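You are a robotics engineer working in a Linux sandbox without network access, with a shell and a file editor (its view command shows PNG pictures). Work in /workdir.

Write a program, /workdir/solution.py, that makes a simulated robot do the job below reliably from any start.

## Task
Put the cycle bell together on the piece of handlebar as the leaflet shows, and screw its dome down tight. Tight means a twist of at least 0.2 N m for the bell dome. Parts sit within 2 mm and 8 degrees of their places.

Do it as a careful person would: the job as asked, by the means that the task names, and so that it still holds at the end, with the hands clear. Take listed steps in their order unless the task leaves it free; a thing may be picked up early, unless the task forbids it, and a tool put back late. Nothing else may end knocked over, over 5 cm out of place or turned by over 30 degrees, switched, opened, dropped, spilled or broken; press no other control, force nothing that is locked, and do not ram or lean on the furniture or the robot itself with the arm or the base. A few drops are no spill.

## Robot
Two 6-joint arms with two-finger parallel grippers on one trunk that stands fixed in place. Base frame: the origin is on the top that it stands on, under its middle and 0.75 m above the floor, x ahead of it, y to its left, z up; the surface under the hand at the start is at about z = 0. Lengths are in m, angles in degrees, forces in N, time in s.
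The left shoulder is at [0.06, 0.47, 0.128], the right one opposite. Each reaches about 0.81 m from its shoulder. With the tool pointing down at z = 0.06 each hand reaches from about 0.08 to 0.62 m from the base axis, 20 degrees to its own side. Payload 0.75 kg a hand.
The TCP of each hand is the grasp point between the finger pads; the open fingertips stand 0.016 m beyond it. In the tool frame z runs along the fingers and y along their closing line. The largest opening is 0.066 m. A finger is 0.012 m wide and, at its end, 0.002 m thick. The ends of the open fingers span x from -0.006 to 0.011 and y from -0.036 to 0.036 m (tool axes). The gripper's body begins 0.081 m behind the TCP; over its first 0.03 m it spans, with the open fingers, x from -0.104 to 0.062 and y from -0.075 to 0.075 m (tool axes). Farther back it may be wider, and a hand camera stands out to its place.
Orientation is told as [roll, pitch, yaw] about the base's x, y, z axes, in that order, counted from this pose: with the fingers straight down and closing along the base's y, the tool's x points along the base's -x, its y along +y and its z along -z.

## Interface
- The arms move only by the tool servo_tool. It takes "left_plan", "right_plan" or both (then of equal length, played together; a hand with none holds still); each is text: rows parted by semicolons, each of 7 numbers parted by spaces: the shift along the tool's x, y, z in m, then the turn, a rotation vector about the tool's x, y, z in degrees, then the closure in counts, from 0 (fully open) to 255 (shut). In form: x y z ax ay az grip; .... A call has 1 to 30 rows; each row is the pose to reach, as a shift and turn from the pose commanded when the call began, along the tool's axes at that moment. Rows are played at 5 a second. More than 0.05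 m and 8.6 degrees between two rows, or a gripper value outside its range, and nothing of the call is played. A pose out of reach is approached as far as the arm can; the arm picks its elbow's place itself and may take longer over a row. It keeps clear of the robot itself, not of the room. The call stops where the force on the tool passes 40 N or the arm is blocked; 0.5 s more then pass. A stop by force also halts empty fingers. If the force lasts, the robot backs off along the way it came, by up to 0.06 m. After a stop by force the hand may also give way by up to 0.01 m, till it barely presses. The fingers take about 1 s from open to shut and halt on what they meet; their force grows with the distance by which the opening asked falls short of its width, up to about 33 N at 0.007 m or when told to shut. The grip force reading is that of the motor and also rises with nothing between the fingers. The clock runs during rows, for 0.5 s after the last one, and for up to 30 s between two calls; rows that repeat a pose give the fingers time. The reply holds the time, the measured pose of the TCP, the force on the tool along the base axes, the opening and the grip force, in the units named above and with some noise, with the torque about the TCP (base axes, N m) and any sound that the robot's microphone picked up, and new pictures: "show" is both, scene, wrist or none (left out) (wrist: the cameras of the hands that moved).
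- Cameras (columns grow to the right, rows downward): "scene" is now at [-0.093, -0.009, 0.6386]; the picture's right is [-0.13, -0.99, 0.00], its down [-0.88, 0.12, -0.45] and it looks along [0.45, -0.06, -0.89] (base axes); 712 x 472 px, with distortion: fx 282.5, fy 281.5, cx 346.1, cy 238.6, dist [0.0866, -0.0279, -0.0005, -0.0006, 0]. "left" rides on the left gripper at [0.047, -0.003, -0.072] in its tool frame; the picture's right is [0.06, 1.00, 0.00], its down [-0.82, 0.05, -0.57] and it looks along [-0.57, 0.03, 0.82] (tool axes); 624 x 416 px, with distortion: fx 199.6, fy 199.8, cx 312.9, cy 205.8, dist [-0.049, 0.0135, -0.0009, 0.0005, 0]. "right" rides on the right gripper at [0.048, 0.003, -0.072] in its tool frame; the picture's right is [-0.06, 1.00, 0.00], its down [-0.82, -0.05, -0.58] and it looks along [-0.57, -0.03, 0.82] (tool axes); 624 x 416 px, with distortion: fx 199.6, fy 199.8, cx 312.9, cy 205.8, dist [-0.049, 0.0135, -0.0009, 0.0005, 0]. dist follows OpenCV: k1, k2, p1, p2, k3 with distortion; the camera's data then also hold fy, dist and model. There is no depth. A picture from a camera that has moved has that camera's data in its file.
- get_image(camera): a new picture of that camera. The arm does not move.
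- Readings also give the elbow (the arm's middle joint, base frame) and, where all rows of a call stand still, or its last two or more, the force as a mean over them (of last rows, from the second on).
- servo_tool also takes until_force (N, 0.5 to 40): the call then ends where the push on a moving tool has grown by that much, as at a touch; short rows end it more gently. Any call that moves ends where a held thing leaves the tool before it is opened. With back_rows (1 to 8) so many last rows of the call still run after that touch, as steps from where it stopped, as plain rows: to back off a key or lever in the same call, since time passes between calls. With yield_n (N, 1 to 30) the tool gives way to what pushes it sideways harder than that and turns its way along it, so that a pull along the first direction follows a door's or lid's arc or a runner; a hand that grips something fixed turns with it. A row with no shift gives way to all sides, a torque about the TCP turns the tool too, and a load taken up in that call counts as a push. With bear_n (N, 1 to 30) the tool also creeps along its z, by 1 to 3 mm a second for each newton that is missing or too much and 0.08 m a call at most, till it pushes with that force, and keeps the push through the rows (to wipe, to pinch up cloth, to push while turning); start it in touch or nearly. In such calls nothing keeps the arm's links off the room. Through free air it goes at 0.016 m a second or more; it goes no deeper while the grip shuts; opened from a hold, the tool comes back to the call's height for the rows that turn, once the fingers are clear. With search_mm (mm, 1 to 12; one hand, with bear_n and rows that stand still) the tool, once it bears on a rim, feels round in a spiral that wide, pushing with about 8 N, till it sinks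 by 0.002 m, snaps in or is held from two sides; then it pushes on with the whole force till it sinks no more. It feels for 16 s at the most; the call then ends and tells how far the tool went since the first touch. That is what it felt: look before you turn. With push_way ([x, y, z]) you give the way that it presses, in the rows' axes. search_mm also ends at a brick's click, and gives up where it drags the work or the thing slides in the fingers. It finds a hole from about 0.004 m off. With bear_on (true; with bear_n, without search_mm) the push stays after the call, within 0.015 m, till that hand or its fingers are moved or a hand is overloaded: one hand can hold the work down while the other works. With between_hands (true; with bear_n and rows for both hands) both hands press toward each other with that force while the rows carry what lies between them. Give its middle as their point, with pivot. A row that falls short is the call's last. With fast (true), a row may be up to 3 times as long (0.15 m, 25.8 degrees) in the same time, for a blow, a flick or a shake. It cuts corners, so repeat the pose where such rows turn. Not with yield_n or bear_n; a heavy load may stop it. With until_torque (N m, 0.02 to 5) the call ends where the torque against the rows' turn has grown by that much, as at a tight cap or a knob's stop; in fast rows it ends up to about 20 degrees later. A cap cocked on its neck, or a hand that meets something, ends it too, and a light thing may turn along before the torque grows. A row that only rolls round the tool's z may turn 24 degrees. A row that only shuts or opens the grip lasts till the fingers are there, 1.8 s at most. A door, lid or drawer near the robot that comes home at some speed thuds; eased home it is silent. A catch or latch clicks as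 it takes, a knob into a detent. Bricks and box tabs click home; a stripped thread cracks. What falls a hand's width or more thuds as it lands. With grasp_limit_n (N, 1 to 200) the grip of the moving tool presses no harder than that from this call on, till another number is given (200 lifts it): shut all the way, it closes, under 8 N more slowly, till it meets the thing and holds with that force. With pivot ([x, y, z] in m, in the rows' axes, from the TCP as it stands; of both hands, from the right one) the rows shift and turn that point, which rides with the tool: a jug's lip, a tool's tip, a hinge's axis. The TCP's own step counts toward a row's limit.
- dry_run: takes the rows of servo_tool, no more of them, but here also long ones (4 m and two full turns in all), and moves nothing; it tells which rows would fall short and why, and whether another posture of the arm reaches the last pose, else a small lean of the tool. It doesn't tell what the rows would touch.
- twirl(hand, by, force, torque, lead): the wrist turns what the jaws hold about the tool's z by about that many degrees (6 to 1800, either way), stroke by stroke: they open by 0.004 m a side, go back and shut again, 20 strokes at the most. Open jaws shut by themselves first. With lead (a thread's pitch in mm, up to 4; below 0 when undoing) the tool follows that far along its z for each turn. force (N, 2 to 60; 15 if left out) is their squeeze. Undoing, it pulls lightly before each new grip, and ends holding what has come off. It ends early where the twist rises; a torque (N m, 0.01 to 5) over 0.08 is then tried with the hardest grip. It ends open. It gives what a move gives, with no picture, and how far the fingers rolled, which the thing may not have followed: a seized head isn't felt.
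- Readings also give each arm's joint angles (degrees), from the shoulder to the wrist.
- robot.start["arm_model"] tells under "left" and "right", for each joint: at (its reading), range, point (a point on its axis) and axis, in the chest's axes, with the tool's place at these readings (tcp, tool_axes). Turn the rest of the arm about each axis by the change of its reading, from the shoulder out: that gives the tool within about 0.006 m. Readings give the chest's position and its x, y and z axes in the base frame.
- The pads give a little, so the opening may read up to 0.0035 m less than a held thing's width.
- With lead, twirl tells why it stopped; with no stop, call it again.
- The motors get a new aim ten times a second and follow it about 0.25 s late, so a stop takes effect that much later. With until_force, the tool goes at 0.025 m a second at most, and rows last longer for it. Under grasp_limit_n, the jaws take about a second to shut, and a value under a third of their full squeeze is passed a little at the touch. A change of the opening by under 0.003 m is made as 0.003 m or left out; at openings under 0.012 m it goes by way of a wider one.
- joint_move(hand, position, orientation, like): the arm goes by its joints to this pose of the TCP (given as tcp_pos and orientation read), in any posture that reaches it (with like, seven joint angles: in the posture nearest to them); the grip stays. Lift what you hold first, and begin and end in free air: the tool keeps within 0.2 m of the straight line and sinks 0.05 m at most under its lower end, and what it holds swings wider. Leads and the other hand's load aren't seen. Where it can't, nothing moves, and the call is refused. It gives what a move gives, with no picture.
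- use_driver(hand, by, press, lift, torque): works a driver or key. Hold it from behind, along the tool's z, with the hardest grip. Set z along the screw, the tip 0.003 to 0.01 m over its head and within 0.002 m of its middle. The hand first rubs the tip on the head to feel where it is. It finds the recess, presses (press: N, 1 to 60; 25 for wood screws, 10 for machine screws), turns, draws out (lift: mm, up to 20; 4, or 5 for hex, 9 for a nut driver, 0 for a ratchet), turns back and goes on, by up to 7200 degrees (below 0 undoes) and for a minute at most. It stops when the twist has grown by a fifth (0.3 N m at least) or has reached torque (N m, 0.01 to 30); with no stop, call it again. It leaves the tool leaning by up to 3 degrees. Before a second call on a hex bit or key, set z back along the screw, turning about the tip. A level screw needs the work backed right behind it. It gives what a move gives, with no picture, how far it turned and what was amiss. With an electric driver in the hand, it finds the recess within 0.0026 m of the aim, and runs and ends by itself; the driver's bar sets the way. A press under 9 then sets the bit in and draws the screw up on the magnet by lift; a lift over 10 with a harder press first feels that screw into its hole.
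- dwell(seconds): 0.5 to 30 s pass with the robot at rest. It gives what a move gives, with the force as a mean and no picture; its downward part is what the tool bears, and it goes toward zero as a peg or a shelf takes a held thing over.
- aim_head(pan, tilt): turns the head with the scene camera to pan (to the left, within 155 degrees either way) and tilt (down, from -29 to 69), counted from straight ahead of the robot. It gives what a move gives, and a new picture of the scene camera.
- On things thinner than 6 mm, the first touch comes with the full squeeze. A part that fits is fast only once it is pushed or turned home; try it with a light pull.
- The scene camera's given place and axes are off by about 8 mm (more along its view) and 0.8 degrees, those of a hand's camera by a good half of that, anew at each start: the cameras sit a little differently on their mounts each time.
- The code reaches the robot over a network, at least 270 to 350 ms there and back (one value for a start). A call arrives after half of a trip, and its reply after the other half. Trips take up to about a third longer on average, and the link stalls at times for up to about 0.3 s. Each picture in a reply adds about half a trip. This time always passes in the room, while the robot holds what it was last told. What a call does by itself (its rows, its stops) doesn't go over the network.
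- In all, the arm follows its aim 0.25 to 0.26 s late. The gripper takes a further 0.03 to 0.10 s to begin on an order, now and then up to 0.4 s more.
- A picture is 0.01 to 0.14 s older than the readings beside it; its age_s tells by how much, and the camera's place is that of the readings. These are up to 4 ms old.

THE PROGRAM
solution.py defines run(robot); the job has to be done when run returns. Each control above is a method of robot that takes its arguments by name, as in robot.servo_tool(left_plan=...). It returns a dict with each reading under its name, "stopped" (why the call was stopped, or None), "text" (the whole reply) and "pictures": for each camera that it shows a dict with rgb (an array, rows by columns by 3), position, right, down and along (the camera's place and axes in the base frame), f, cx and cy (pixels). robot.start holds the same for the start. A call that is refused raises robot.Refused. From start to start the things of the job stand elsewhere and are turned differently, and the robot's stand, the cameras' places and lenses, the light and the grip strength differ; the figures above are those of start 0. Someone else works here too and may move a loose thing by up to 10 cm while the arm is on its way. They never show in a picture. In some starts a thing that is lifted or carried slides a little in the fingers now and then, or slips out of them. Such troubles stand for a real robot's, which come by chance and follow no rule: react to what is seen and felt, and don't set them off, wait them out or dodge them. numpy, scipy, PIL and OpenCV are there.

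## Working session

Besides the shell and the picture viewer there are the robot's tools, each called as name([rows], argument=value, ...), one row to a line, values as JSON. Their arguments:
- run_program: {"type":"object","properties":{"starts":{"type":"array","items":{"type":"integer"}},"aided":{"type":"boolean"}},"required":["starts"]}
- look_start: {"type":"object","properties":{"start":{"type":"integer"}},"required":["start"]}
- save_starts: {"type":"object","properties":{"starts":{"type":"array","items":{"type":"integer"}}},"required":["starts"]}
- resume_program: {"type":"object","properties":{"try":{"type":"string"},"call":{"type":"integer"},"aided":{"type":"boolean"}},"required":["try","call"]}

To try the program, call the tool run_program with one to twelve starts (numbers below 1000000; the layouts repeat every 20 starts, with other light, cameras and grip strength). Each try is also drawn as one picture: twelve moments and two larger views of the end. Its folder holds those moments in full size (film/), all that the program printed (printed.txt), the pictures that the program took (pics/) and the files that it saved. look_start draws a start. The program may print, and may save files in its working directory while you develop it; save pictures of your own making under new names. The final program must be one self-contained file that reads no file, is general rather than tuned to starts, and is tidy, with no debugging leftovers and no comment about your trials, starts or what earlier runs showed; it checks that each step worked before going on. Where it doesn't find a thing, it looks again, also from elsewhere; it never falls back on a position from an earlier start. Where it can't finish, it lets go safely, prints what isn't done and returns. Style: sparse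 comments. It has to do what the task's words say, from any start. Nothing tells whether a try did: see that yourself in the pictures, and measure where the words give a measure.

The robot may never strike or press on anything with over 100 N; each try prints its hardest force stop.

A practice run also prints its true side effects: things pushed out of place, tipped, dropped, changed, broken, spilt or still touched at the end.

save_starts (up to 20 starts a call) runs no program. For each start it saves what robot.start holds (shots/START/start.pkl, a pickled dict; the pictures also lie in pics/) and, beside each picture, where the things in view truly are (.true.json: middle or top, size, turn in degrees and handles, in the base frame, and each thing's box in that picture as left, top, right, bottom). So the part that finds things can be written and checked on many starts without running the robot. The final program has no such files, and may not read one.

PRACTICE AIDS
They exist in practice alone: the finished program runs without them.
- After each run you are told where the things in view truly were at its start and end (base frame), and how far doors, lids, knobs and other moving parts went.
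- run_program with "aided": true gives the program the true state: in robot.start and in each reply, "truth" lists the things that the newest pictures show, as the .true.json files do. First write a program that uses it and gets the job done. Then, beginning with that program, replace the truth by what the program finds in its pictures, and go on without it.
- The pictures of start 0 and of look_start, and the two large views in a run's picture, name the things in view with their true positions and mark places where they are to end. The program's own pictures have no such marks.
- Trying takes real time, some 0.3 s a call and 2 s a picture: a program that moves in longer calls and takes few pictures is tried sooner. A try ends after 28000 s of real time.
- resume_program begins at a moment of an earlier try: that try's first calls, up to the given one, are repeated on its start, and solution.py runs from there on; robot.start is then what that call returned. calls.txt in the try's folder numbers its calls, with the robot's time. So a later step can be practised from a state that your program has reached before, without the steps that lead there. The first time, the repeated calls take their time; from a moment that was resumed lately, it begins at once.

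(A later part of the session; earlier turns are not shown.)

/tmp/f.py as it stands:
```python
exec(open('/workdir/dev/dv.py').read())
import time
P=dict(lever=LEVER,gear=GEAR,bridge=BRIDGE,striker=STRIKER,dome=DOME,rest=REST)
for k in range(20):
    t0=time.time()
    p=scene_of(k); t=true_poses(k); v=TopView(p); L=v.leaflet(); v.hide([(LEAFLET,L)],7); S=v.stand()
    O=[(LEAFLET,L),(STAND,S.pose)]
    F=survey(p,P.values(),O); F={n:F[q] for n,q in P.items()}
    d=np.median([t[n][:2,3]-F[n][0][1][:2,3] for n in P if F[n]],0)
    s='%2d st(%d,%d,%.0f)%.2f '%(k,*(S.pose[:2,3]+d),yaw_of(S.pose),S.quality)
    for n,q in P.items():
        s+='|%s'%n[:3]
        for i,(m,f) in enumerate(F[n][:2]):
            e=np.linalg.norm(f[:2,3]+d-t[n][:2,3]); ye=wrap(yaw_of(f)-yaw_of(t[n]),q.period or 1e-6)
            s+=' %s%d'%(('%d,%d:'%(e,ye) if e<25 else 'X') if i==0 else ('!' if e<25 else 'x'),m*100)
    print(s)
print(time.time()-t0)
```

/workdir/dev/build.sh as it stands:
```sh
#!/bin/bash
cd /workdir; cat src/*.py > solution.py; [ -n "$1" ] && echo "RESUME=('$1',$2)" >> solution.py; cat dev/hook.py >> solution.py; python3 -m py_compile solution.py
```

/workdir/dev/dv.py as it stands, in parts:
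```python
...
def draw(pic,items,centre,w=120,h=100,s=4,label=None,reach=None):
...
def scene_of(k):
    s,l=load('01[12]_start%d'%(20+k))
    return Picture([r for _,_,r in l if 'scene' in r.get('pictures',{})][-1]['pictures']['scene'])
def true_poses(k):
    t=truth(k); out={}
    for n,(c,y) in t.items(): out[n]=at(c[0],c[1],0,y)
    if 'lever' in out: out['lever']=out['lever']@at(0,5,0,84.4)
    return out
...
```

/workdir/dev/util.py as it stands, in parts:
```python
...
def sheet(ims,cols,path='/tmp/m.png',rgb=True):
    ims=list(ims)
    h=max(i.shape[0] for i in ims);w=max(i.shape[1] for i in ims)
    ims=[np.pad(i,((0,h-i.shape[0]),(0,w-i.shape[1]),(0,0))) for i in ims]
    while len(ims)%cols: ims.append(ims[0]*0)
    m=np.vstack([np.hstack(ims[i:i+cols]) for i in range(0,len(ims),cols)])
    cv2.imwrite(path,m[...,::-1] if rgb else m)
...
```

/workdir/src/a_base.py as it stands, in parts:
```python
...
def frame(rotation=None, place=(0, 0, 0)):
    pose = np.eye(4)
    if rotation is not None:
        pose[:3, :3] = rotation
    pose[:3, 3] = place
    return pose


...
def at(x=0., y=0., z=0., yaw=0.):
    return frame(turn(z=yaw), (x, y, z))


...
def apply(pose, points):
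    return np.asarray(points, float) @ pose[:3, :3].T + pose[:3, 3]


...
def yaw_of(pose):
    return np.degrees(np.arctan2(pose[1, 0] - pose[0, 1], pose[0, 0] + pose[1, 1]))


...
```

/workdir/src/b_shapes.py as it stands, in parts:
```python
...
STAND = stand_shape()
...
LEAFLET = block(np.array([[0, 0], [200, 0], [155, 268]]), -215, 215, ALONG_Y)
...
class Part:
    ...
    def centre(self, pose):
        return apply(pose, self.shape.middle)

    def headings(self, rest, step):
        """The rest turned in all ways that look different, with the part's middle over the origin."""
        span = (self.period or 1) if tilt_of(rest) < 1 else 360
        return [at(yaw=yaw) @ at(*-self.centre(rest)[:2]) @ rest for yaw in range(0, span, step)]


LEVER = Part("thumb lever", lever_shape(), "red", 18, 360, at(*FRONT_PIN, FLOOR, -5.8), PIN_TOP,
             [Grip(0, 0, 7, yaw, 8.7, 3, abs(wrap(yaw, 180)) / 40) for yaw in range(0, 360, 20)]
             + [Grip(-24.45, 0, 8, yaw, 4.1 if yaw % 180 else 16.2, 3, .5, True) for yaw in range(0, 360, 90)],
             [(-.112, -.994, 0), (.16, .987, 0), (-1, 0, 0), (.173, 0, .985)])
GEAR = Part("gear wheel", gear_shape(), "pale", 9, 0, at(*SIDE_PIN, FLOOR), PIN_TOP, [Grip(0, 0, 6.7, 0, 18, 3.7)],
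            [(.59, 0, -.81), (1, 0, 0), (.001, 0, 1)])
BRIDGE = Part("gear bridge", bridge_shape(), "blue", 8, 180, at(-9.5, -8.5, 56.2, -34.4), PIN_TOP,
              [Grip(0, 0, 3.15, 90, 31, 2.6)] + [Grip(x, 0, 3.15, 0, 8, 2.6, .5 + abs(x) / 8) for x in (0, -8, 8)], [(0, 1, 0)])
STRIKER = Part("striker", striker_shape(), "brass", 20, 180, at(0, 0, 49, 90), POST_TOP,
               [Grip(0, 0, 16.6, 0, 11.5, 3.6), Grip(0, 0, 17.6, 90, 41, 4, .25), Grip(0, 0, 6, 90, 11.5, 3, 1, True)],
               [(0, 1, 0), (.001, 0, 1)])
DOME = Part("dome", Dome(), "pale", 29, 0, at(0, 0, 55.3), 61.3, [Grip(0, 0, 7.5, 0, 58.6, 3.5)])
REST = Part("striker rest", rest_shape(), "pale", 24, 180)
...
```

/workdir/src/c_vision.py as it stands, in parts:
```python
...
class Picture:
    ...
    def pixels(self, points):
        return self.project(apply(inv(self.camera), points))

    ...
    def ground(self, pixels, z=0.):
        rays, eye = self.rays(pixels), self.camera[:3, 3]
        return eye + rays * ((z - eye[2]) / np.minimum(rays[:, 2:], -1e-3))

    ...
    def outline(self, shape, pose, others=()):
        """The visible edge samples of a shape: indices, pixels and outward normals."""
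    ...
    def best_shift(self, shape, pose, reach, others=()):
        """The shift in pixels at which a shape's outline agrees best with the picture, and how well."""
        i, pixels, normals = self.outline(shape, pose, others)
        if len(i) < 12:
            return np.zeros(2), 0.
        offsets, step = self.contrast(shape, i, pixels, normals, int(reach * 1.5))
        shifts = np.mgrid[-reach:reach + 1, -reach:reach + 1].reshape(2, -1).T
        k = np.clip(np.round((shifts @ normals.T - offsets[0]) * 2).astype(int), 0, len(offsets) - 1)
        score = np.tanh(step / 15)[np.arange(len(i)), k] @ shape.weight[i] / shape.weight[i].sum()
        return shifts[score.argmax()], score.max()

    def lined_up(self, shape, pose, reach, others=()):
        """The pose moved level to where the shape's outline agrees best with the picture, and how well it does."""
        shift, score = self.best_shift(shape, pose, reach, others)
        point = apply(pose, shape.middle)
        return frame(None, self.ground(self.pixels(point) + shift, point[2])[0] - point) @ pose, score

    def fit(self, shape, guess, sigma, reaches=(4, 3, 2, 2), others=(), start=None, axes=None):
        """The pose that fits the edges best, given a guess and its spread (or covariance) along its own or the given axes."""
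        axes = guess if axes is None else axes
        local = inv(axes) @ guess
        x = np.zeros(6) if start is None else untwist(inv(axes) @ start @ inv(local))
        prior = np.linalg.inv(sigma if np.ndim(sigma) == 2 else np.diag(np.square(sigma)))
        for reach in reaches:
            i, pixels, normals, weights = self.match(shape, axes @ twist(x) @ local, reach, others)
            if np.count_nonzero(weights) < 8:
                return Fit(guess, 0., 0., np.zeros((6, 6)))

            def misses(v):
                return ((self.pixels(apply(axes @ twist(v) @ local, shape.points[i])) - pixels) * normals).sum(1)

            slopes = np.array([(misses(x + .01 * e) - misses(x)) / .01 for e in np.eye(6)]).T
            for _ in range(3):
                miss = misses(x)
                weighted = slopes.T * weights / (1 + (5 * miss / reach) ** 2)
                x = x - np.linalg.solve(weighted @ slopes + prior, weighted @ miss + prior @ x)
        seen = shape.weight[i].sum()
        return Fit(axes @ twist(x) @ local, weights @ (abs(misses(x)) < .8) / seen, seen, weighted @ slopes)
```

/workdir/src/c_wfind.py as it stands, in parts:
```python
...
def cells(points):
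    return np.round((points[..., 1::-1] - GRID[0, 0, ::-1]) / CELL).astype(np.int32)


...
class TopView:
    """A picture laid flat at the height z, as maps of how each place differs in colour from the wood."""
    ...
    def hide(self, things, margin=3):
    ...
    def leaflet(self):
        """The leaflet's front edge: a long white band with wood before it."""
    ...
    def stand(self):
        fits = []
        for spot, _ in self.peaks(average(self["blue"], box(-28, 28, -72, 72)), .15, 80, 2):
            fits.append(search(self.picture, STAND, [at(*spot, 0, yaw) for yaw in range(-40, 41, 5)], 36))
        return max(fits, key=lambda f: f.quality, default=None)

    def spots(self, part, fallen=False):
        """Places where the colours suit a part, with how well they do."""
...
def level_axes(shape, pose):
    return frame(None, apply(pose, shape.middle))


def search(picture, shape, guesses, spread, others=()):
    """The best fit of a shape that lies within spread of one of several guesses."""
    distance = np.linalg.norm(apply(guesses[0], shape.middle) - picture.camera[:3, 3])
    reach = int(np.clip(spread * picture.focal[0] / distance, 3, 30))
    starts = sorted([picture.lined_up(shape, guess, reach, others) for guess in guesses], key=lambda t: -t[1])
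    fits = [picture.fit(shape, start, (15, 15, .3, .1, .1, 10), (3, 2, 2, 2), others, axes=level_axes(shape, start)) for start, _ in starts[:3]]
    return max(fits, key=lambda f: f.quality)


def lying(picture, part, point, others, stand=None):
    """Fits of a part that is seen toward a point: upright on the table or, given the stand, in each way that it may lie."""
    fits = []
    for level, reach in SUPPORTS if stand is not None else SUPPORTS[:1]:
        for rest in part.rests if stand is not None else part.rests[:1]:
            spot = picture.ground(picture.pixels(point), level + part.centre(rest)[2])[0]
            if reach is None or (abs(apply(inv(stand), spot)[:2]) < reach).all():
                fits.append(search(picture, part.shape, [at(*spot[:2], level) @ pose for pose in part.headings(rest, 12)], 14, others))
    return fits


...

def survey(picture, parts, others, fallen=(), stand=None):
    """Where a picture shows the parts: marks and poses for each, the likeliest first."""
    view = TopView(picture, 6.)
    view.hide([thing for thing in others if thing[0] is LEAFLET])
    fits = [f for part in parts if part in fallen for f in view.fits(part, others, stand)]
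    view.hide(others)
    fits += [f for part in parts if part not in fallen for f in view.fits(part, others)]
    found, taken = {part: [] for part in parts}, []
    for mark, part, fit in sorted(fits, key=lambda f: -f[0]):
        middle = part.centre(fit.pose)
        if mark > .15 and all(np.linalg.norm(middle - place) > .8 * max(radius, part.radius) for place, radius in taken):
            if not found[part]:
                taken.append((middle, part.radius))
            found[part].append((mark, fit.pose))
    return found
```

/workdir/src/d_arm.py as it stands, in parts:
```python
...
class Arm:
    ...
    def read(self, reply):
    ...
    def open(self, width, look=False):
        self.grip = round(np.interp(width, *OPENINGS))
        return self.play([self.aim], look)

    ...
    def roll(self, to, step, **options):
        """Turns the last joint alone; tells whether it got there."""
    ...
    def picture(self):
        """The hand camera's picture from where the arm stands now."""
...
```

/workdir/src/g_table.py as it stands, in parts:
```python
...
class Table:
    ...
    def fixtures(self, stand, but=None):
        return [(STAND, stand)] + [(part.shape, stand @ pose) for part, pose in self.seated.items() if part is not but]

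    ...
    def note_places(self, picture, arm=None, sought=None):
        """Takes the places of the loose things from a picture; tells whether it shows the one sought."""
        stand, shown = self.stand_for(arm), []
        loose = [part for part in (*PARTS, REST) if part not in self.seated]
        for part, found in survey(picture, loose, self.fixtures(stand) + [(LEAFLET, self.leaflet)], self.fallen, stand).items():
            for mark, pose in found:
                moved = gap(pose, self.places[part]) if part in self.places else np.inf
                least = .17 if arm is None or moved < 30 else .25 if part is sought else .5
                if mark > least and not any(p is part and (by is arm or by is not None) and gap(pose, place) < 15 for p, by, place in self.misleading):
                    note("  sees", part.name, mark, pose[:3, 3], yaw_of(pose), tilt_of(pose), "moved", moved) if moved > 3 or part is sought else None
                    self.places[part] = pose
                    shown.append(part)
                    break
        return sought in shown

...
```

View /tmp/a.png

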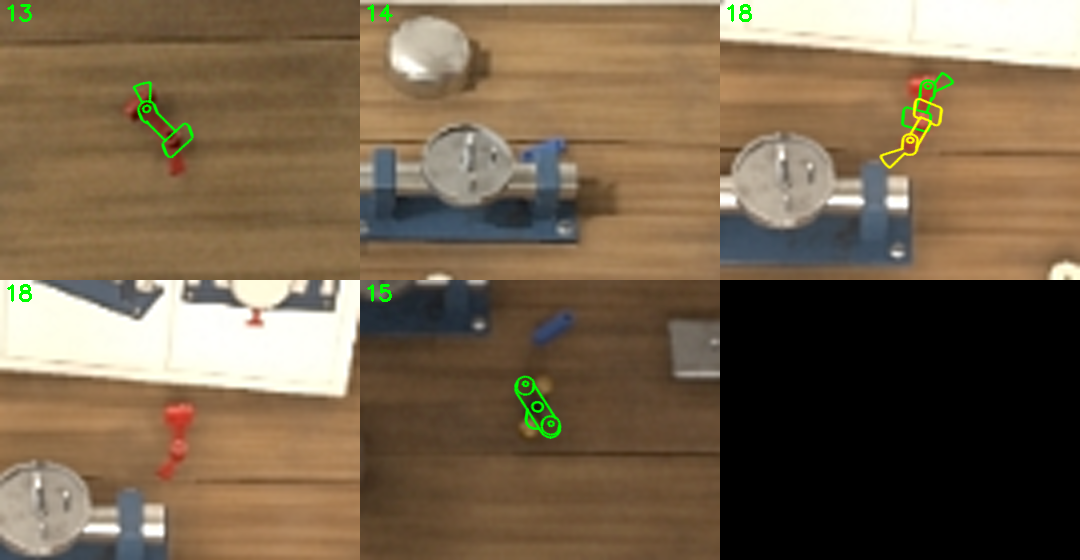

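```bash
cd /workdir && sed -i 's/for pose in part.headings(rest, 12)\], 14, others))/for pose in part.headings(rest, 12)], part.radius + 6, others))/' src/c_wfind.py && OMP_NUM_THREADS=1 python3 /tmp/f.py | cut -c1-150
```

```text
 0 st(374,-19,1)0.67 |lev 3,0:72|gea 3,0:76|bri 1,-1:81|str 1,0:40|dom 9,0:50 x23|res 6,0:91 x56
 1 st(375,30,0)0.66 |lev 0,2:53|gea 1,0:68 x26|bri 1,0:67|str 1,0:45|dom 2,0:67 x17|res 5,0:91 x32
 2 st(325,29,-1)0.74 |lev 3,-1:78|gea 1,0:80 x16|bri 2,0:93|str 3,-2:57|dom 7,0:63 x28|res 0,0:94 x30
 3 st(274,-17,1)0.59 |lev 4,1:61|gea 4,0:88 x18|bri 2,1:68|str 1,-1:45|dom 14,0:62 x33|res 6,0:93 x20
 4 st(375,30,-0)0.67 |lev 0,0:65|gea 0,0:71 x22|bri 0,-2:73|str 0,0:40|dom 13,0:57|res 2,0:91 x29
 5 st(324,30,-0)0.64 |lev 3,0:61|gea 0,0:84 x15|bri 0,1:73|str X18|dom 3,0:58 x35|res 2,0:93 x29
 6 st(275,-70,-0)0.77 |lev 2,0:71|gea 2,0:98 x19|bri 2,3:90|str 2,0:58 x18|dom 5,0:80 x24|res 1,0:93 x23
 7 st(374,30,0)0.60 |lev 7,0:65|gea 1,0:73 x20|bri 4,3:69|str 4,2:46|dom 10,0:40 x18|res 4,0:94 x51
 8 st(374,30,0)0.58 |lev 0,0:62|gea 0,0:63 x22|bri 1,1:65|str 0,-1:39|dom 12,0:43|res 4,1:91 x44
 9 st(374,-20,0)0.65 |lev 6,1:73|gea 4,0:73|bri 2,0:77|str 2,4:49|dom 1,0:51 x17|res 5,-1:81 x51
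10 st(224,-20,1)0.71 |lev 0,0:81|gea 6,0:74 x18|bri 1,2:82|str 2,0:41|dom 12,0:56 x23|res 4,0:93 x23
11 st(225,30,1)0.61 |lev 4,0:64|gea 2,0:88 x16|bri 2,1:75|str 1,0:40|dom 12,0:41 x22|res 5,0:89 x41
12 st(324,-19,-1)0.58 |lev 2,0:65|gea 0,0:69 x26|bri 2,1:72|str 0,0:38|dom 1,0:57 x17|res 2,0:90 x17
13 st(321,29,2)0.59 |lev 13,-176:34|gea 2,0:82 x17|bri 2,5:51|str 7,2:45|dom 5,0:64 x27|res 7,2:91 x25
14 st(324,-69,-1)0.64 |lev 3,0:76|gea 1,0:78 x16|bri|str 3,-1:51 x21|dom 4,0:72 x33|res 3,-3:74 x26
15 st(325,29,-0)0.59 |lev 2,0:66|gea 1,0:79 x21|bri 2,-1:65|str 0,45:21|dom 1,0:53 x23|res 1,0:88 x27
16 st(375,-119,-0)0.66 |lev 1,0:60|gea 0,0:73 x21|bri 0,0:58|str 0,0:36 x23|dom 10,0:59 x37|res 4,0:92 x40
17 st(374,-19,0)0.66 |lev 2,0:70|gea 0,0:83 x15|bri 0,0:74|str 1,0:49|dom 11,0:47 x20|res 5,0:95 x50
18 st(275,31,-1)0.73 |lev X41 !15|gea 2,0:98 x17|bri 2,0:81|str 2,0:54|dom 7,0:44 x35|res 1,0:96 x48
19 st(224,30,0)0.66 |lev 4,0:64|gea 1,0:98 x20|bri 1,1:54|str 3,-1:39|dom 10,0:47 x18|res 2,0:92 x19
1.8756816387176514
```

```bash
cd /workdir && cat > /tmp/g.py <<'E'
exec(open('/workdir/dev/dv.py').read())
P=dict(lever=LEVER,gear=GEAR,bridge=BRIDGE,striker=STRIKER,dome=DOME,rest=REST)
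ims=[]
for k,n in ((13,'lever'),(18,'lever'),(15,'striker'),(5,'striker')):
    p=scene_of(k); t=true_poses(k); v=TopView(p); L=v.leaflet(); v.hide([(LEAFLET,L)],7); S=v.stand()
    O=[(LEAFLET,L),(STAND,S.pose)]
    F=survey(p,P.values(),O)
    d=np.median([t[m][:2,3]-F[q][0][1][:2,3] for m,q in P.items() if F[q]],0)
    q=P[n]; g=at(*-d)@t[n]
    v=TopView(p,6.); v.hide(O)
    f=p.fit(q.shape,g,(15,15,.3,.1,.1,10),(3,2,2,2),O)
    print(k,n,q.centre(g),v.spots(q),'true fit',f.quality,f.seen,(f.pose-g)[:2,3],'score',p.lined_up(q.shape,f.pose,3,O)[1])
    for m,pp in F[q]: print('   ',m,p.lined_up(q.shape,pp,3,O)[1])
    c=cells(g[:3,3]); 
    m=v[q.colour][c[1]-30:c[1]+30,c[0]-30:c[0]+30][::-1,::-1]
    ims+= [draw(p,[(q.shape,f.pose)],g[:3,3],60,60,5,str(k)), cv2.resize(np.uint8(np.dstack([m]*3)*255),(300,300),interpolation=0)]
sheet(ims,4,'/tmp/a.png')
E
OMP_NUM_THREADS=1 python3 /tmp/g.py
```

```text
13 lever [167.31 115.8    3.97] [(array([168., 118.]), np.float32(0.65334404)), (array([134., 102.]), np.float32(0.19120629))] true fit 0.7308717020980765 184.55745118336853 [-6.44 -2.31] score 0.8097988346270664
    0.34522308831167464 0.490154978117816
18 lever [358.35 -58.48   3.97] [(array([370., -60.]), np.float32(0.80923074)), (array([334., -50.]), np.float32(0.25656378))] true fit 0.6739410588700674 175.62745118336852 [ 0.63 -0.22] score 0.6844053074876993
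    0.4145870950972226 0.4847649939740974
    0.15998498062559674 0.4904749983831375
15 striker [238.64 -60.88  15.51] [(array([244., -62.]), np.float32(0.6547463))] true fit 0.3670463582549506 213.5028208965279 [-0.89  0.08] score 0.26527189827862646
    0.21142879285737085 0.2730435572601665
5 striker [417.88 -75.79  15.51] [(array([420., -82.]), np.float32(0.4356776)), (array([ 664., -356.]), np.float32(0.15327246)), (array([518., 270.]), np.float32(0.14216267)), (array([ 662., -408.]), np.float32(0.11561469))] true fit 0.4728385387870184 213.3525055333687 [-1.81  1.08] score 0.3473478284402952
    0.18010820850437412 0.32022016996743496
```

View /tmp/a.png

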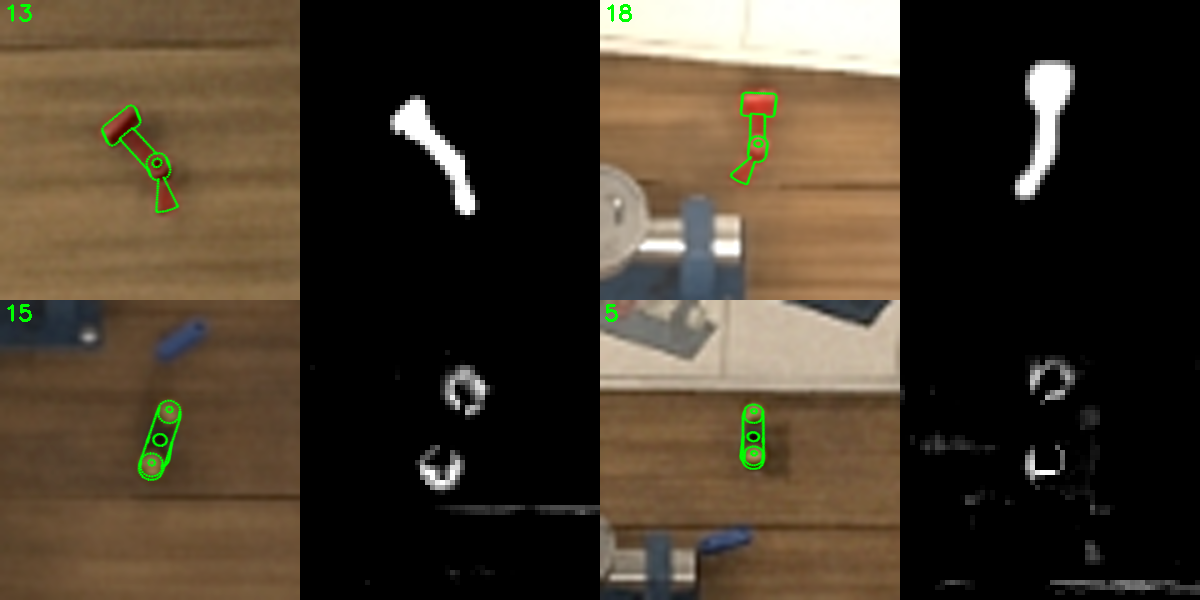

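```bash
cd /workdir && cat > /tmp/g.py <<'E'
exec(open('/workdir/dev/dv.py').read())
k=13
p=scene_of(k); t=true_poses(k); v=TopView(p); L=v.leaflet(); v.hide([(LEAFLET,L)],7); S=v.stand()
O=[(LEAFLET,L),(STAND,S.pose)]
print(yaw_of(t['lever']),LEVER.shape.middle)
for h in LEVER.headings(np.eye(4),12):
    g=at(168,118)@h
    print(round(yaw_of(g)),p.best_shift(LEVER.shape,g,10,O),end='; ')
print()
for f in lying(p,LEVER,np.array([168,118,6.]),O): print(f.quality,f.seen,yaw_of(f.pose))
E
OMP_NUM_THREADS=1 python3 /tmp/g.py | sed 's/np.float64//g; s/array//g' | cut -c1-2000
```

```text
-137.60000000000002 [-4.96 -0.83  3.97]
0 (([ 1, 10]), (0.18731594087057923)); 12 (([2, 3]), (0.23984416531324934)); 24 (([-1, -2]), (0.3813742659052548)); 36 (([-1, -2]), (0.4860056882905169)); 48 (([-1, -1]), (0.48322887752086807)); 60 (([-2, -1]), (0.37038860985217237)); 72 (([2, 1]), (0.32185476802533125)); 84 (([2, 1]), (0.31686086884864123)); 96 (([ 5, 10]), (0.2184233717807106)); 108 (([ 6, 10]), (0.1904011540555307)); 120 (([-1, -6]), (0.2047565225255663)); 132 (([-2, -7]), (0.2270788049513115)); 144 (([-10,   2]), (0.24669318065230514)); 156 (([-2, -9]), (0.2679717066703576)); 168 (([ -2, -10]), (0.23589040885999274)); 180 (([ -2, -10]), (0.22076844518118569)); -168 (([ -4, -10]), (0.29052355179246436)); -156 (([-4, -6]), (0.2997167321416822)); -144 (([2, 3]), (0.41980303952917325)); -132 (([1, 3]), (0.4547071487019694)); -120 (([-2, -1]), (0.4501544593233417)); -108 (([-2,  0]), (0.3530926458657022)); -96 (([0, 8]), (0.19855000677152995)); -84 (([-4, -4]), (0.18017576949220968)); -72 (([-6, -4]), (0.21638350208994162)); -60 (([-4, -4]), (0.23188637833959017)); -48 (([  4, -10]), (0.24977648315213563)); -36 (([-6, -2]), (0.2046209531678815)); -24 (([-6, -3]), (0.16504838092864554));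 -12 (([ 8, -7]), (0.16575196587339455)); 
0.36987580814857307 163.31947640475875 46.16443547069442
```

```bash
cd /workdir && python3 - <<'E'
p='src/c_vision.py'; s=open(p).read()
s=s.replace('''        score = np.tanh(step / 15)[np.arange(len(i)), k] @''','''        score = np.tanh(cv2.dilate(step, np.ones((1, 3))) / 15)[np.arange(len(i)), k] @''')
open(p,'w').write(s)
p='src/c_wfind.py'; s=open(p).read()
s=s.replace("for pose in part.headings(rest, 12)], part.radius + 6, others))","for pose in part.headings(rest, 8)], 16, others))")
s=s.replace("(3, 2, 2, 2), others, axes=level_axes(shape, start)) for start, _ in starts[:3]]","(3, 2, 2, 2), others, axes=level_axes(shape, start)) for start, _ in starts[:5]]")
open(p,'w').write(s)
E
OMP_NUM_THREADS=1 python3 /tmp/f.py | cut -c1-150
```

```text
 0 st(374,-19,1)0.67 |lev 3,0:72|gea 3,0:76|bri 1,0:81|str 1,0:40|dom 9,0:50 x21|res 5,-1:92 x52
 1 st(375,30,0)0.66 |lev 0,3:54|gea 1,0:68 x26|bri 1,0:67|str 1,0:45|dom 2,0:67 x20|res 5,0:91 x32
 2 st(324,30,-1)0.74 |lev 3,-1:78|gea 1,0:80 x16|bri 4,0:93|str 1,-2:57|dom 8,0:48 x19|res 1,0:94 x30
 3 st(274,-17,1)0.60 |lev 4,0:62|gea 4,0:88 x18|bri 2,1:69|str 1,-2:45|dom 13,0:65 x33|res 6,0:93 x20
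 4 st(376,30,-0)0.67 |lev 0,0:65|gea 0,0:71 x22|bri 0,-2:73|str 0,0:40|dom 2,0:69|res 2,0:91 x29
 5 st(326,30,-0)0.64 |lev 2,0:61|gea 1,0:84 x18|bri 0,5:73|str 1,1:29|dom 0,0:63 x26|res 3,0:93 x32
 6 st(275,-70,-0)0.77 |lev 2,0:71|gea 2,0:98|bri 2,3:90|str 2,0:58 x18|dom 5,0:79 x21|res 1,0:92 x24
 7 st(374,28,0)0.60 |lev 9,-2:65|gea 3,0:73 x20|bri 3,5:69|str 2,0:46|dom 0,0:59 x18|res 4,0:94 x36
 8 st(374,30,0)0.58 |lev 0,0:62|gea 1,0:63 x22|bri 0,-1:64|str 1,-1:39|dom 2,0:58|res 5,1:91 x28
 9 st(373,-20,0)0.65 |lev 7,1:73|gea 5,0:73|bri 2,0:77|str 1,4:49|dom 7,0:43 x17|res 4,-1:81 x51
10 st(224,-20,1)0.70 |lev 0,0:81|gea 6,0:74 x17|bri 1,2:82|str 2,0:41|dom 12,0:56 x15|res 4,1:93 x23
11 st(225,30,1)0.61 |lev 4,0:64|gea 2,0:88 x16|bri 2,1:75|str 1,1:40|dom 13,0:46 x22|res 5,1:89 x20
12 st(324,-19,-1)0.58 |lev 2,0:66|gea 0,0:70 x26|bri 2,0:72|str 0,0:38|dom 1,0:57|res 2,0:90 x18
13 st(324,30,2)0.59 |lev 3,1:68|gea 5,0:82 x17|bri 3,5:51|str 6,2:45|dom 2,0:64 x23|res 9,1:91 x25
14 st(324,-69,-1)0.65 |lev 3,1:76|gea 1,0:78 x16|bri|str 3,-1:51 x21|dom 4,0:72 x24|res 3,-3:73 x31
15 st(324,30,-0)0.59 |lev 1,0:66|gea 0,0:79 x20|bri 2,-1:65|str 1,0:34|dom 10,0:38 x22|res 1,0:88 x41
16 st(375,-119,-0)0.66 |lev 1,-1:60|gea 0,0:73 x21|bri 0,0:58|str 0,-2:36 x24|dom 1,0:68 x37|res 4,0:92 x40
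17 st(375,-19,0)0.66 |lev 1,0:70|gea 0,0:83 x15|bri 1,0:74|str 0,2:49|dom 2,0:65 x27|res 6,0:95 x38
18 st(275,31,-1)0.73 |lev 24,165:42 !16|gea 2,0:98 x17|bri 2,0:81|str 2,0:54|dom 7,0:44 x16|res 1,0:96 x45
19 st(224,30,0)0.66 |lev 4,0:64|gea 1,0:98 x24|bri 1,1:54|str 3,0:39|dom 10,0:47|res 2,0:92 x18
2.080983877182007
```

```bash
cd /workdir && cat > /tmp/g.py <<'E'
exec(open('/workdir/dev/dv.py').read())
k=18
p=scene_of(k); t=true_poses(k); v=TopView(p); L=v.leaflet(); v.hide([(LEAFLET,L)],7); S=v.stand()
O=[(LEAFLET,L),(STAND,S.pose)]
print(yaw_of(t['lever']),LEVER.shape.middle)
R=[]
for h in LEVER.headings(np.eye(4),8):
    g=at(370,-60)@h
    R.append((p.best_shift(LEVER.shape,g,6,O)[::-1],round(yaw_of(g)),g))
for (sc,sh),y,g in sorted(R,key=lambda r:-r[0][0])[:10]:
    st=p.lined_up(LEVER.shape,g,6,O)[0]
    f=p.fit(LEVER.shape, st, (15, 15, .3, .1, .1, 10), (3, 2, 2, 2), O, axes=level_axes(LEVER.shape, st))
    print(y,sh,round(sc,2),round(f.quality,2),yaw_of(f.pose),LEVER.centre(f.pose))
E
OMP_NUM_THREADS=1 python3 /tmp/g.py | sed 's/np.float64//g; s/array//g' | cut -c1-2000
```

```text
177.4 [-4.96 -0.83  3.97]
0 [0 0] 0.75 0.37 1.1405272206051373 [368.68 -61.8    3.97]
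8 [0 0] 0.73 0.32 4.8235801080121465 [371.51 -61.32   3.98]
-8 [0 0] 0.71 0.43 -16.817981152542828 [372.84 -62.41   3.98]
-176 [0 2] 0.7 0.67 177.32821537495113 [359.02 -58.72   3.98]
176 [0 2] 0.68 0.67 177.12853087437074 [359.   -58.71   3.98]
16 [0 0] 0.66 0.38 10.91582294892084 [372.15 -59.82   3.98]
-168 [ 0 -3] 0.65 0.33 -159.29381986548407 [381.83 -59.91   3.97]
-160 [ 0 -2] 0.64 0.32 -155.10637079615336 [381.45 -57.99   3.98]
-16 [ 0 -1] 0.62 0.42 -19.084301919579136 [373.3  -62.9    3.98]
-152 [-1 -3] 0.6 0.33 -153.4482179313853 [381.41 -57.33   3.98]
```

```bash
cd /workdir && python3 - <<'E'
p='src/c_wfind.py'; s=open(p).read()
old=s[s.index("    starts = sorted([picture.lined_up"):s.index("    return max(fits, key=lambda f: f.quality)\n\n\ndef lying")]
new='''    starts, scores = zip(*[picture.lined_up(shape, guess, reach, others) for guess in guesses])
    scores = np.array(scores)
    # Each peak over the turns gets its chance, and so do the turns next to the highest.
    peaks = scores + .1 * (scores >= np.maximum(np.roll(scores, 1), np.roll(scores, -1)))
    fits = [picture.fit(shape, starts[k], (15, 15, .3, .1, .1, 10), (3, 2, 2, 2), others, axes=level_axes(shape, starts[k]))
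            for k in np.argsort(-peaks)[:5]]
'''
s=s.replace(old,new)
s=s.replace('"""The best fit of a shape that lies within spread of one of several guesses."""','"""The best fit of a shape that lies within spread of one of a series of turned guesses."""')
open(p,'w').write(s)
E
OMP_NUM_THREADS=1 python3 /tmp/f.py | cut -c1-150
```

```text
 0 st(374,-19,1)0.67 |lev 3,0:72|gea 3,0:76|bri 1,0:81|str 1,0:40|dom 9,0:50 x21|res 5,-1:92 x52
 1 st(375,30,0)0.66 |lev 0,3:54|gea 1,0:68 x26|bri 1,0:67|str 1,0:45|dom 2,0:67 x20|res 5,0:91 x32
 2 st(324,30,-1)0.74 |lev 3,-1:78|gea 1,0:80 x16|bri 4,0:93|str 1,-2:57|dom 8,0:48 x19|res 1,0:94 x30
 3 st(274,-17,1)0.60 |lev 4,0:62|gea 4,0:88 x18|bri 2,1:69|str 1,-2:45|dom 13,0:65 x33|res 6,0:93 x20
 4 st(376,30,-0)0.67 |lev 0,0:65|gea 0,0:71 x22|bri 0,-2:73|str 0,-1:40|dom 2,0:69|res 3,0:91 x29
 5 st(326,30,-0)0.64 |lev 2,0:61|gea 1,0:84 x18|bri 0,5:73|str 1,-1:28|dom 0,0:63 x26|res 3,0:93 x31
 6 st(275,-70,-0)0.77 |lev 2,0:71|gea 2,0:98|bri 2,3:90|str 2,0:58 x18|dom 5,0:79 x21|res 1,0:92 x24
 7 st(374,28,0)0.60 |lev 9,-2:65|gea 3,0:73 x20|bri 3,5:69|str 2,0:46|dom 0,0:59 x18|res 4,0:94 x36
 8 st(374,30,0)0.58 |lev 0,0:62|gea 1,0:63 x22|bri 0,1:65|str 1,-1:39|dom 2,0:58|res 5,1:91 x28
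 9 st(373,-20,0)0.65 |lev 7,1:73|gea 5,0:73|bri 2,0:77|str 1,2:49|dom 7,0:43 x17|res 4,-1:81 x50
10 st(224,-20,1)0.70 |lev 0,0:81|gea 6,0:74 x17|bri 1,2:82|str 2,0:41|dom 12,0:56 x15|res 4,1:93 x23
11 st(225,30,1)0.61 |lev 4,0:64|gea 2,0:88 x16|bri 2,1:75|str 1,1:40|dom 13,0:46 x22|res 5,1:89 x20
12 st(324,-19,-1)0.58 |lev 2,0:66|gea 0,0:70 x26|bri 2,0:72|str 0,0:38|dom 1,0:57|res 2,0:90 x18
13 st(324,30,2)0.59 |lev 3,1:68|gea 5,0:82 x17|bri 3,5:51|str 6,2:45|dom 2,0:64 x23|res 9,1:91 x25
14 st(324,-69,-1)0.65 |lev 3,1:76|gea 1,0:78 x16|bri|str 3,-1:51 x21|dom 4,0:72 x24|res 3,-3:73 x31
15 st(324,30,-0)0.59 |lev 1,0:66|gea 0,0:79 x20|bri 2,-1:65|str 1,0:34|dom 10,0:38 x22|res 1,0:88 x41
16 st(375,-119,-0)0.66 |lev 1,-1:60|gea 0,0:73 x21|bri 0,0:58|str 0,0:36 x25|dom 1,0:68 x37|res 4,0:92 x40
17 st(375,-19,0)0.66 |lev 1,0:70|gea 0,0:83 x15|bri 1,0:75|str 0,0:49|dom 2,0:65 x27|res 6,0:95 x38
18 st(275,31,-1)0.73 |lev 24,165:42 !16|gea 2,0:98 x17|bri 2,0:81|str 2,0:54|dom 7,0:44 x16|res 1,0:96 x24
19 st(224,30,0)0.66 |lev 4,0:64|gea 1,0:98 x24|bri 1,1:54|str 3,0:39|dom 10,0:47|res 2,0:92 x18
2.000365972518921
```

```bash
cd /workdir && python3 - <<'E'
p='src/c_wfind.py'; s=open(p).read()
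s=s.replace("def survey(picture, parts, others, fallen=(), stand=None):","def survey(picture, parts, leaflet, others, fallen=(), stand=None):")
s=s.replace("    view.hide([thing for thing in others if thing[0] is LEAFLET])\n","    view.hide([(LEAFLET, leaflet)])\n")
open(p,'w').write(s)
p='src/g_table.py'; s=open(p).read()
s=s.replace("survey(picture, loose, self.fixtures(stand) + [(LEAFLET, self.leaflet)], self.fallen, stand)","survey(picture, loose, self.leaflet, self.fixtures(stand), self.fallen, stand)")
open(p,'w').write(s)
E
sed -i 's/F=survey(p,P.values(),O)/F=survey(p,P.values(),L,O[1:])/' /tmp/f.py
OMP_NUM_THREADS=1 python3 /tmp/f.py | cut -c1-150 | tail -9; dev/build.sh
```

```text
12 st(324,-19,-1)0.58 |lev 2,0:66|gea 0,0:70 x23|bri 2,0:72|str 0,0:38|dom 1,0:57 x17|res 2,0:90 x20
13 st(324,30,2)0.59 |lev 3,1:68|gea 5,0:82 x17|bri 3,5:51|str 6,2:45|dom 2,0:64 x28|res 9,1:91 x24
14 st(324,-69,-1)0.65 |lev 3,1:76|gea 1,0:78 x17|bri|str 3,-1:51 x21|dom 4,0:72 x24|res 3,-3:73 x23
15 st(324,30,-0)0.59 |lev 1,0:66|gea 0,0:79 x20|bri 2,-1:65|str 1,0:34|dom 10,0:38 x31|res 1,0:88 x41
16 st(375,-119,-0)0.66 |lev 1,-1:60|gea 0,0:73 x21|bri 0,0:58|str 0,0:36 x25|dom 1,0:68 x37|res 4,0:92 x40
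17 st(375,-19,0)0.66 |lev 1,0:70|gea 0,0:83 x15|bri 1,0:75|str 0,0:49|dom 2,0:65 x27|res 6,0:95 x38
18 st(275,31,-1)0.73 |lev 24,165:42 !16|gea 2,0:98 x17|bri 2,0:81|str 2,0:54|dom 7,0:44 x19|res 1,0:96 x20
19 st(224,30,0)0.66 |lev 4,0:64|gea 1,0:98 x21|bri 1,1:54|str 3,0:39|dom 10,0:47 x19|res 2,0:92 x20
1.9360153675079346
```

```bash
cd /workdir && cat > /tmp/g.py <<'E'
exec(open('/workdir/dev/dv.py').read())
k=18
p=scene_of(k); t=true_poses(k); v=TopView(p); L=v.leaflet(); v.hide([(LEAFLET,L)],7); S=v.stand()
O=[(STAND,S.pose)]
v=TopView(p,6.); v.hide([(LEAFLET,L)]); v.hide(O); print(v.spots(LEVER), L[:2,3])
for x in (358,362,366,370,374):
    g=at(x,-60)@LEVER.headings(np.eye(4),8)[22]
    print(x,p.pixels(LEVER.centre(g)),p.best_shift(LEVER.shape,g,6,O),len(p.outline(LEVER.shape,g,O)[0]))
print(np.linalg.norm(p.camera[:3,3]-[370,-60,0]),p.focal)
E
OMP_NUM_THREADS=1 python3 /tmp/g.py | sed 's/np.float64//g; s/array//g' | cut -c1-2000
```

```text
[(([370., -60.]), np.float32(0.80923074)), (([334., -50.]), np.float32(0.25656378))] [420.  54.]
358 [371.25 223.12] (([ 0, -2]), (0.7688154175561814)) 188
362 [371.18 221.76] (([ 0, -1]), (0.7680612322089555)) 188
366 [371.11 220.41] (([0, 1]), (0.7404590230089473)) 188
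370 [371.05 219.06] (([0, 2]), (0.6784779723932481)) 188
374 [370.98 217.72] (([0, 3]), (0.5706991690034732)) 188
792.0224112990743 [323.4 322.2]
```

```bash
cd /workdir && python3 - <<'E'
p='src/c_vision.py'; s=open(p).read()
old=s[s.index("        shift, score = self.best_shift(shape, pose, reach, others)\n        point"):s.index("    def fit(self")]
new='''        for within in (reach, reach // 3 + 1):
            shift, score = self.best_shift(shape, pose, within, others)
            point = apply(pose, shape.middle)
            pose = frame(None, self.ground(self.pixels(point) + shift, point[2])[0] - point) @ pose
        return pose, score

'''
s=s.replace(old,new)
open(p,'w').write(s)
E
OMP_NUM_THREADS=1 python3 /tmp/f.py | cut -c1-150 ; dev/build.sh
```

```text
 0 st(374,-19,1)0.67 |lev 3,0:72|gea 3,0:76|bri 1,0:81|str 1,1:39|dom 9,0:49 x23|res 5,-1:92 x54
 1 st(375,30,0)0.66 |lev 0,2:53|gea 1,0:68 x26|bri 1,1:70|str 1,0:45|dom 2,0:67 x20|res 5,0:91 x32
 2 st(324,30,-1)0.74 |lev 3,-1:79|gea 1,0:80 x16|bri 4,0:93|str 1,-2:57|dom 8,0:48 x32|res 1,0:94 x26
 3 st(274,-17,1)0.60 |lev 4,0:62|gea 4,0:88 x18|bri 2,2:69|str 1,-1:45|dom 13,0:65 x37|res 6,0:93 x18
 4 st(376,30,-0)0.67 |lev 0,0:66|gea 0,0:71 x22|bri 0,-2:73|str 0,-1:40|dom 2,0:69|res 3,0:91 x29
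 5 st(326,30,-0)0.64 |lev 2,0:61|gea 1,0:84 x17|bri 0,5:73|str 1,1:29|dom 0,0:63 x30|res 3,0:93 x27
 6 st(275,-70,-0)0.76 |lev 2,0:71|gea 2,0:98 x18|bri 2,3:90|str 2,0:58 x19|dom 5,0:79 x25|res 1,0:92 x23
 7 st(375,29,0)0.60 |lev 8,-2:65|gea 3,0:73 x20|bri 2,4:69|str 2,0:46|dom 0,0:50 x18|res 5,0:94 x36
 8 st(374,30,0)0.58 |lev 0,0:62|gea 1,0:63 x22|bri 0,-1:64|str 1,-1:39|dom 2,0:58 x16|res 5,1:91 x28
 9 st(374,-20,0)0.65 |lev 7,1:73|gea 4,0:73|bri 2,0:77|str 2,0:49|dom 1,0:51 x18|res 4,-1:81 x51
10 st(224,-20,1)0.70 |lev 0,0:81|gea 6,0:74 x17|bri 1,2:82|str 2,0:41|dom 12,0:56 x20|res 4,1:93 x17
11 st(225,30,1)0.61 |lev 4,0:63|gea 2,0:88 x16|bri 2,1:75|str 1,2:40|dom 13,0:39 x27|res 5,1:89 x43
12 st(324,-19,-1)0.58 |lev 2,0:67|gea 0,0:70 x24|bri 2,0:72|str 0,0:38|dom 1,0:57 x20|res 3,0:90 x20
13 st(324,30,2)0.59 |lev 3,1:68|gea 5,0:82 x17|bri 3,4:51|str 6,1:45|dom 2,0:64 x23|res 9,1:91 x26
14 st(324,-69,-1)0.65 |lev 3,1:76|gea 1,0:78 x17|bri|str 3,-1:51 x21|dom 4,0:72 x28|res 3,-3:73 x23
15 st(325,29,-0)0.59 |lev 3,0:66|gea 1,0:79 x20|bri 1,-1:65|str 0,0:35|dom 1,0:53 x30|res 1,0:88 x22
16 st(375,-119,-0)0.66 |lev 1,-1:60|gea 0,0:73 x21|bri 0,0:58|str 0,0:36 x25|dom 10,0:56 x38|res 4,0:92 x38
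17 st(375,-19,0)0.66 |lev 1,0:70|gea 0,0:83 x15|bri 1,0:75|str 0,0:48|dom 2,0:65 x20|res 6,0:95 x38
18 st(275,31,-1)0.73 |lev 0,0:66|gea 2,0:98 x17|bri 1,0:81|str 2,0:54|dom 6,0:41 x21|res 1,0:96 x51
19 st(224,30,0)0.66 |lev 4,0:64|gea 1,0:98 x21|bri 1,1:54|str 3,-2:39|dom 10,0:47 x19|res 2,0:92 x20
2.1976828575134277
```

run_program(starts=[143,146,147,149], aided=true)

```text
start 143: the program ran to its end; ended at 567 s after 220 calls; force stops 0; side effects: none; picture: runs/018_start143/film.png
truly, at the start (base frame, m): red thumb lever middle [0.26, 0.124, 0.008], turned -165.0 degrees; cream gear wheel middle [0.311, 0.085, 0.005], turned -25.0 degrees; blue gear bridge middle [0.193, -0.028, 0.003], turned -32.0 degrees; bell striker middle [0.213, -0.149, 0.011], turned -153.0 degrees; bell dome middle [0.123, -0.173, 0.015], turned 127.0 degrees; bell leaflet middle [0.52, -0.078, 0.133], turned -89.0 degrees; striker rest middle [0.235, -0.23, 0.01], turned -90.0 degrees
truly, at the end (base frame, m): red thumb lever middle [0.251, -0.023, 0.054], turned -89.0 degrees; bell dome middle [0.275, -0.02, 0.068], turned 111.0 degrees; scrap tray middle [0.27, 0.52, 0.013], turned -90.0 degrees; striker rest middle [0.235, -0.23, 0.01], turned -90.0 degrees; cracked seal middle [0.365, 0.59, 0.007], turned -90.0 degrees; new seal middle [0.18, 0.6, 0.007], turned -90.0 degrees; bell leaflet middle [0.52, -0.078, 0.133], turned -89.0 degrees; pump leaflet middle [0.539, 0.71, 0.133], turned -90.0 degrees
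The bell is together; its dome took a twist of 0.65 N m.
calls 220 pics 91 t 566.9 cpu 41

start 146: the program ran to its end; ended at 1208 s after 442 calls; force stops 0; side effects: none; picture: runs/018_start146/film.png
truly, at the start (base frame, m): red thumb lever middle [0.358, -0.091, 0.008], turned -4.0 degrees; cream gear wheel middle [0.15, 0.075, 0.005], turned -156.0 degrees; blue gear bridge middle [0.358, -0.215, 0.003], turned -75.0 degrees; bell striker middle [0.087, -0.058, 0.011], turned -83.0 degrees; bell dome middle [0.347, -0.306, 0.015], turned -140.0 degrees; cracked seal middle [0.365, 0.54, 0.007], turned -90.0 degrees; scrap tray middle [0.27, 0.47, 0.013], turned -90.0 degrees; pump leaflet middle [0.539, 0.66, 0.133], turned -90.0 degrees; striker rest middle [0.235, -0.28, 0.01], turned -90.0 degrees
truly, at the end (base frame, m): red thumb lever middle [0.251, -0.073, 0.054], turned -92.0 degrees; bell dome middle [0.275, -0.07, 0.068], turned -123.0 degrees; scrap tray middle [0.27, 0.47, 0.013], turned -90.0 degrees; striker rest middle [0.235, -0.28, 0.01], turned -90.0 degrees; cracked seal middle [0.365, 0.54, 0.007], turned -90.0 degrees; new seal middle [0.18, 0.55, 0.007], turned -90.0 degrees; pump leaflet middle [0.539, 0.66, 0.133], turned -90.0 degrees; bell leaflet middle [0.533, -0.052, 0.133], turned -87.0 degrees
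Trouble: the parts are not seen to sit straight.
Trouble: the parts are not seen to sit straight.
Trouble: the parts are not seen to sit straight.
The bell is together; its dome took a twist of 0.50 N m.
calls 442 pics 121 t 1208.0 cpu 68

start 147: the program ran to its end; ended at 622 s after 244 calls; force stops 0; side effects: none; picture: runs/018_start147/film.png
truly, at the start (base frame, m): red thumb lever middle [0.449, 0.249, 0.008], turned -163.0 degrees; cream gear wheel middle [0.256, 0.14, 0.005], turned 74.0 degrees; blue gear bridge middle [0.462, -0.124, 0.003], turned -80.0 degrees; bell striker middle [0.391, -0.257, 0.011], turned -129.0 degrees; bell dome middle [0.276, -0.029, 0.015], turned -173.0 degrees; striker rest middle [0.335, -0.18, 0.01], turned -90.0 degrees; bell leaflet middle [0.629, -0.027, 0.133], turned -93.0 degrees
truly, at the end (base frame, m): red thumb lever middle [0.351, 0.027, 0.054], turned -87.0 degrees; bell dome middle [0.375, 0.03, 0.068], turned 146.0 degrees; striker rest middle [0.335, -0.18, 0.01], turned -90.0 degrees; scrap tray middle [0.37, 0.57, 0.013], turned -90.0 degrees; new seal middle [0.28, 0.65, 0.007], turned -90.0 degrees; cracked seal middle [0.465, 0.64, 0.007], turned -90.0 degrees
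The bell is together; its dome took a twist of 0.47 N m.
calls 244 pics 97 t 622.0 cpu 39

start 149: the program ran to its end; ended at 807 s after 304 calls; force stops 0; side effects: none; picture: runs/018_start149/film.png
truly, at the start (base frame, m): red thumb lever middle [0.452, 0.127, 0.008], turned 49.0 degrees; cream gear wheel middle [0.464, -0.07, 0.005], turned -43.0 degrees; blue gear bridge middle [0.338, -0.165, 0.003], turned -62.0 degrees; bell striker middle [0.276, 0.014, 0.011], turned -61.0 degrees; bell dome middle [0.216, -0.076, 0.015], turned 40.0 degrees; striker rest middle [0.335, -0.23, 0.01], turned -90.0 degrees; bell leaflet middle [0.639, -0.02, 0.133], turned -90.0 degrees
truly, at the end (base frame, m): red thumb lever middle [0.351, -0.023, 0.054], turned -89.0 degrees; cream gear wheel middle [0.375, -0.035, 0.051], turned -3.0 degrees; blue gear bridge middle [0.366, -0.028, 0.06], turned -34.0 degrees; bell striker middle [0.375, -0.02, 0.06], turned -90.0 degrees; bell dome middle [0.375, -0.02, 0.068], turned 23.0 degrees; striker rest middle [0.335, -0.23, 0.01], turned -90.0 degrees; scrap tray middle [0.37, 0.52, 0.013], turned -90.0 degrees; new seal middle [0.28, 0.6, 0.007], turned -90.0 degrees; cracked seal middle [0.465, 0.59, 0.007], turned -90.0 degrees
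Trouble: the thumb lever does not go onto its pin.
Trouble: the thumb lever is not where it was seen.
The bell is together; its dome took a twist of 0.34 N m.
calls 304 pics 151 t 806.6 cpu 76
```

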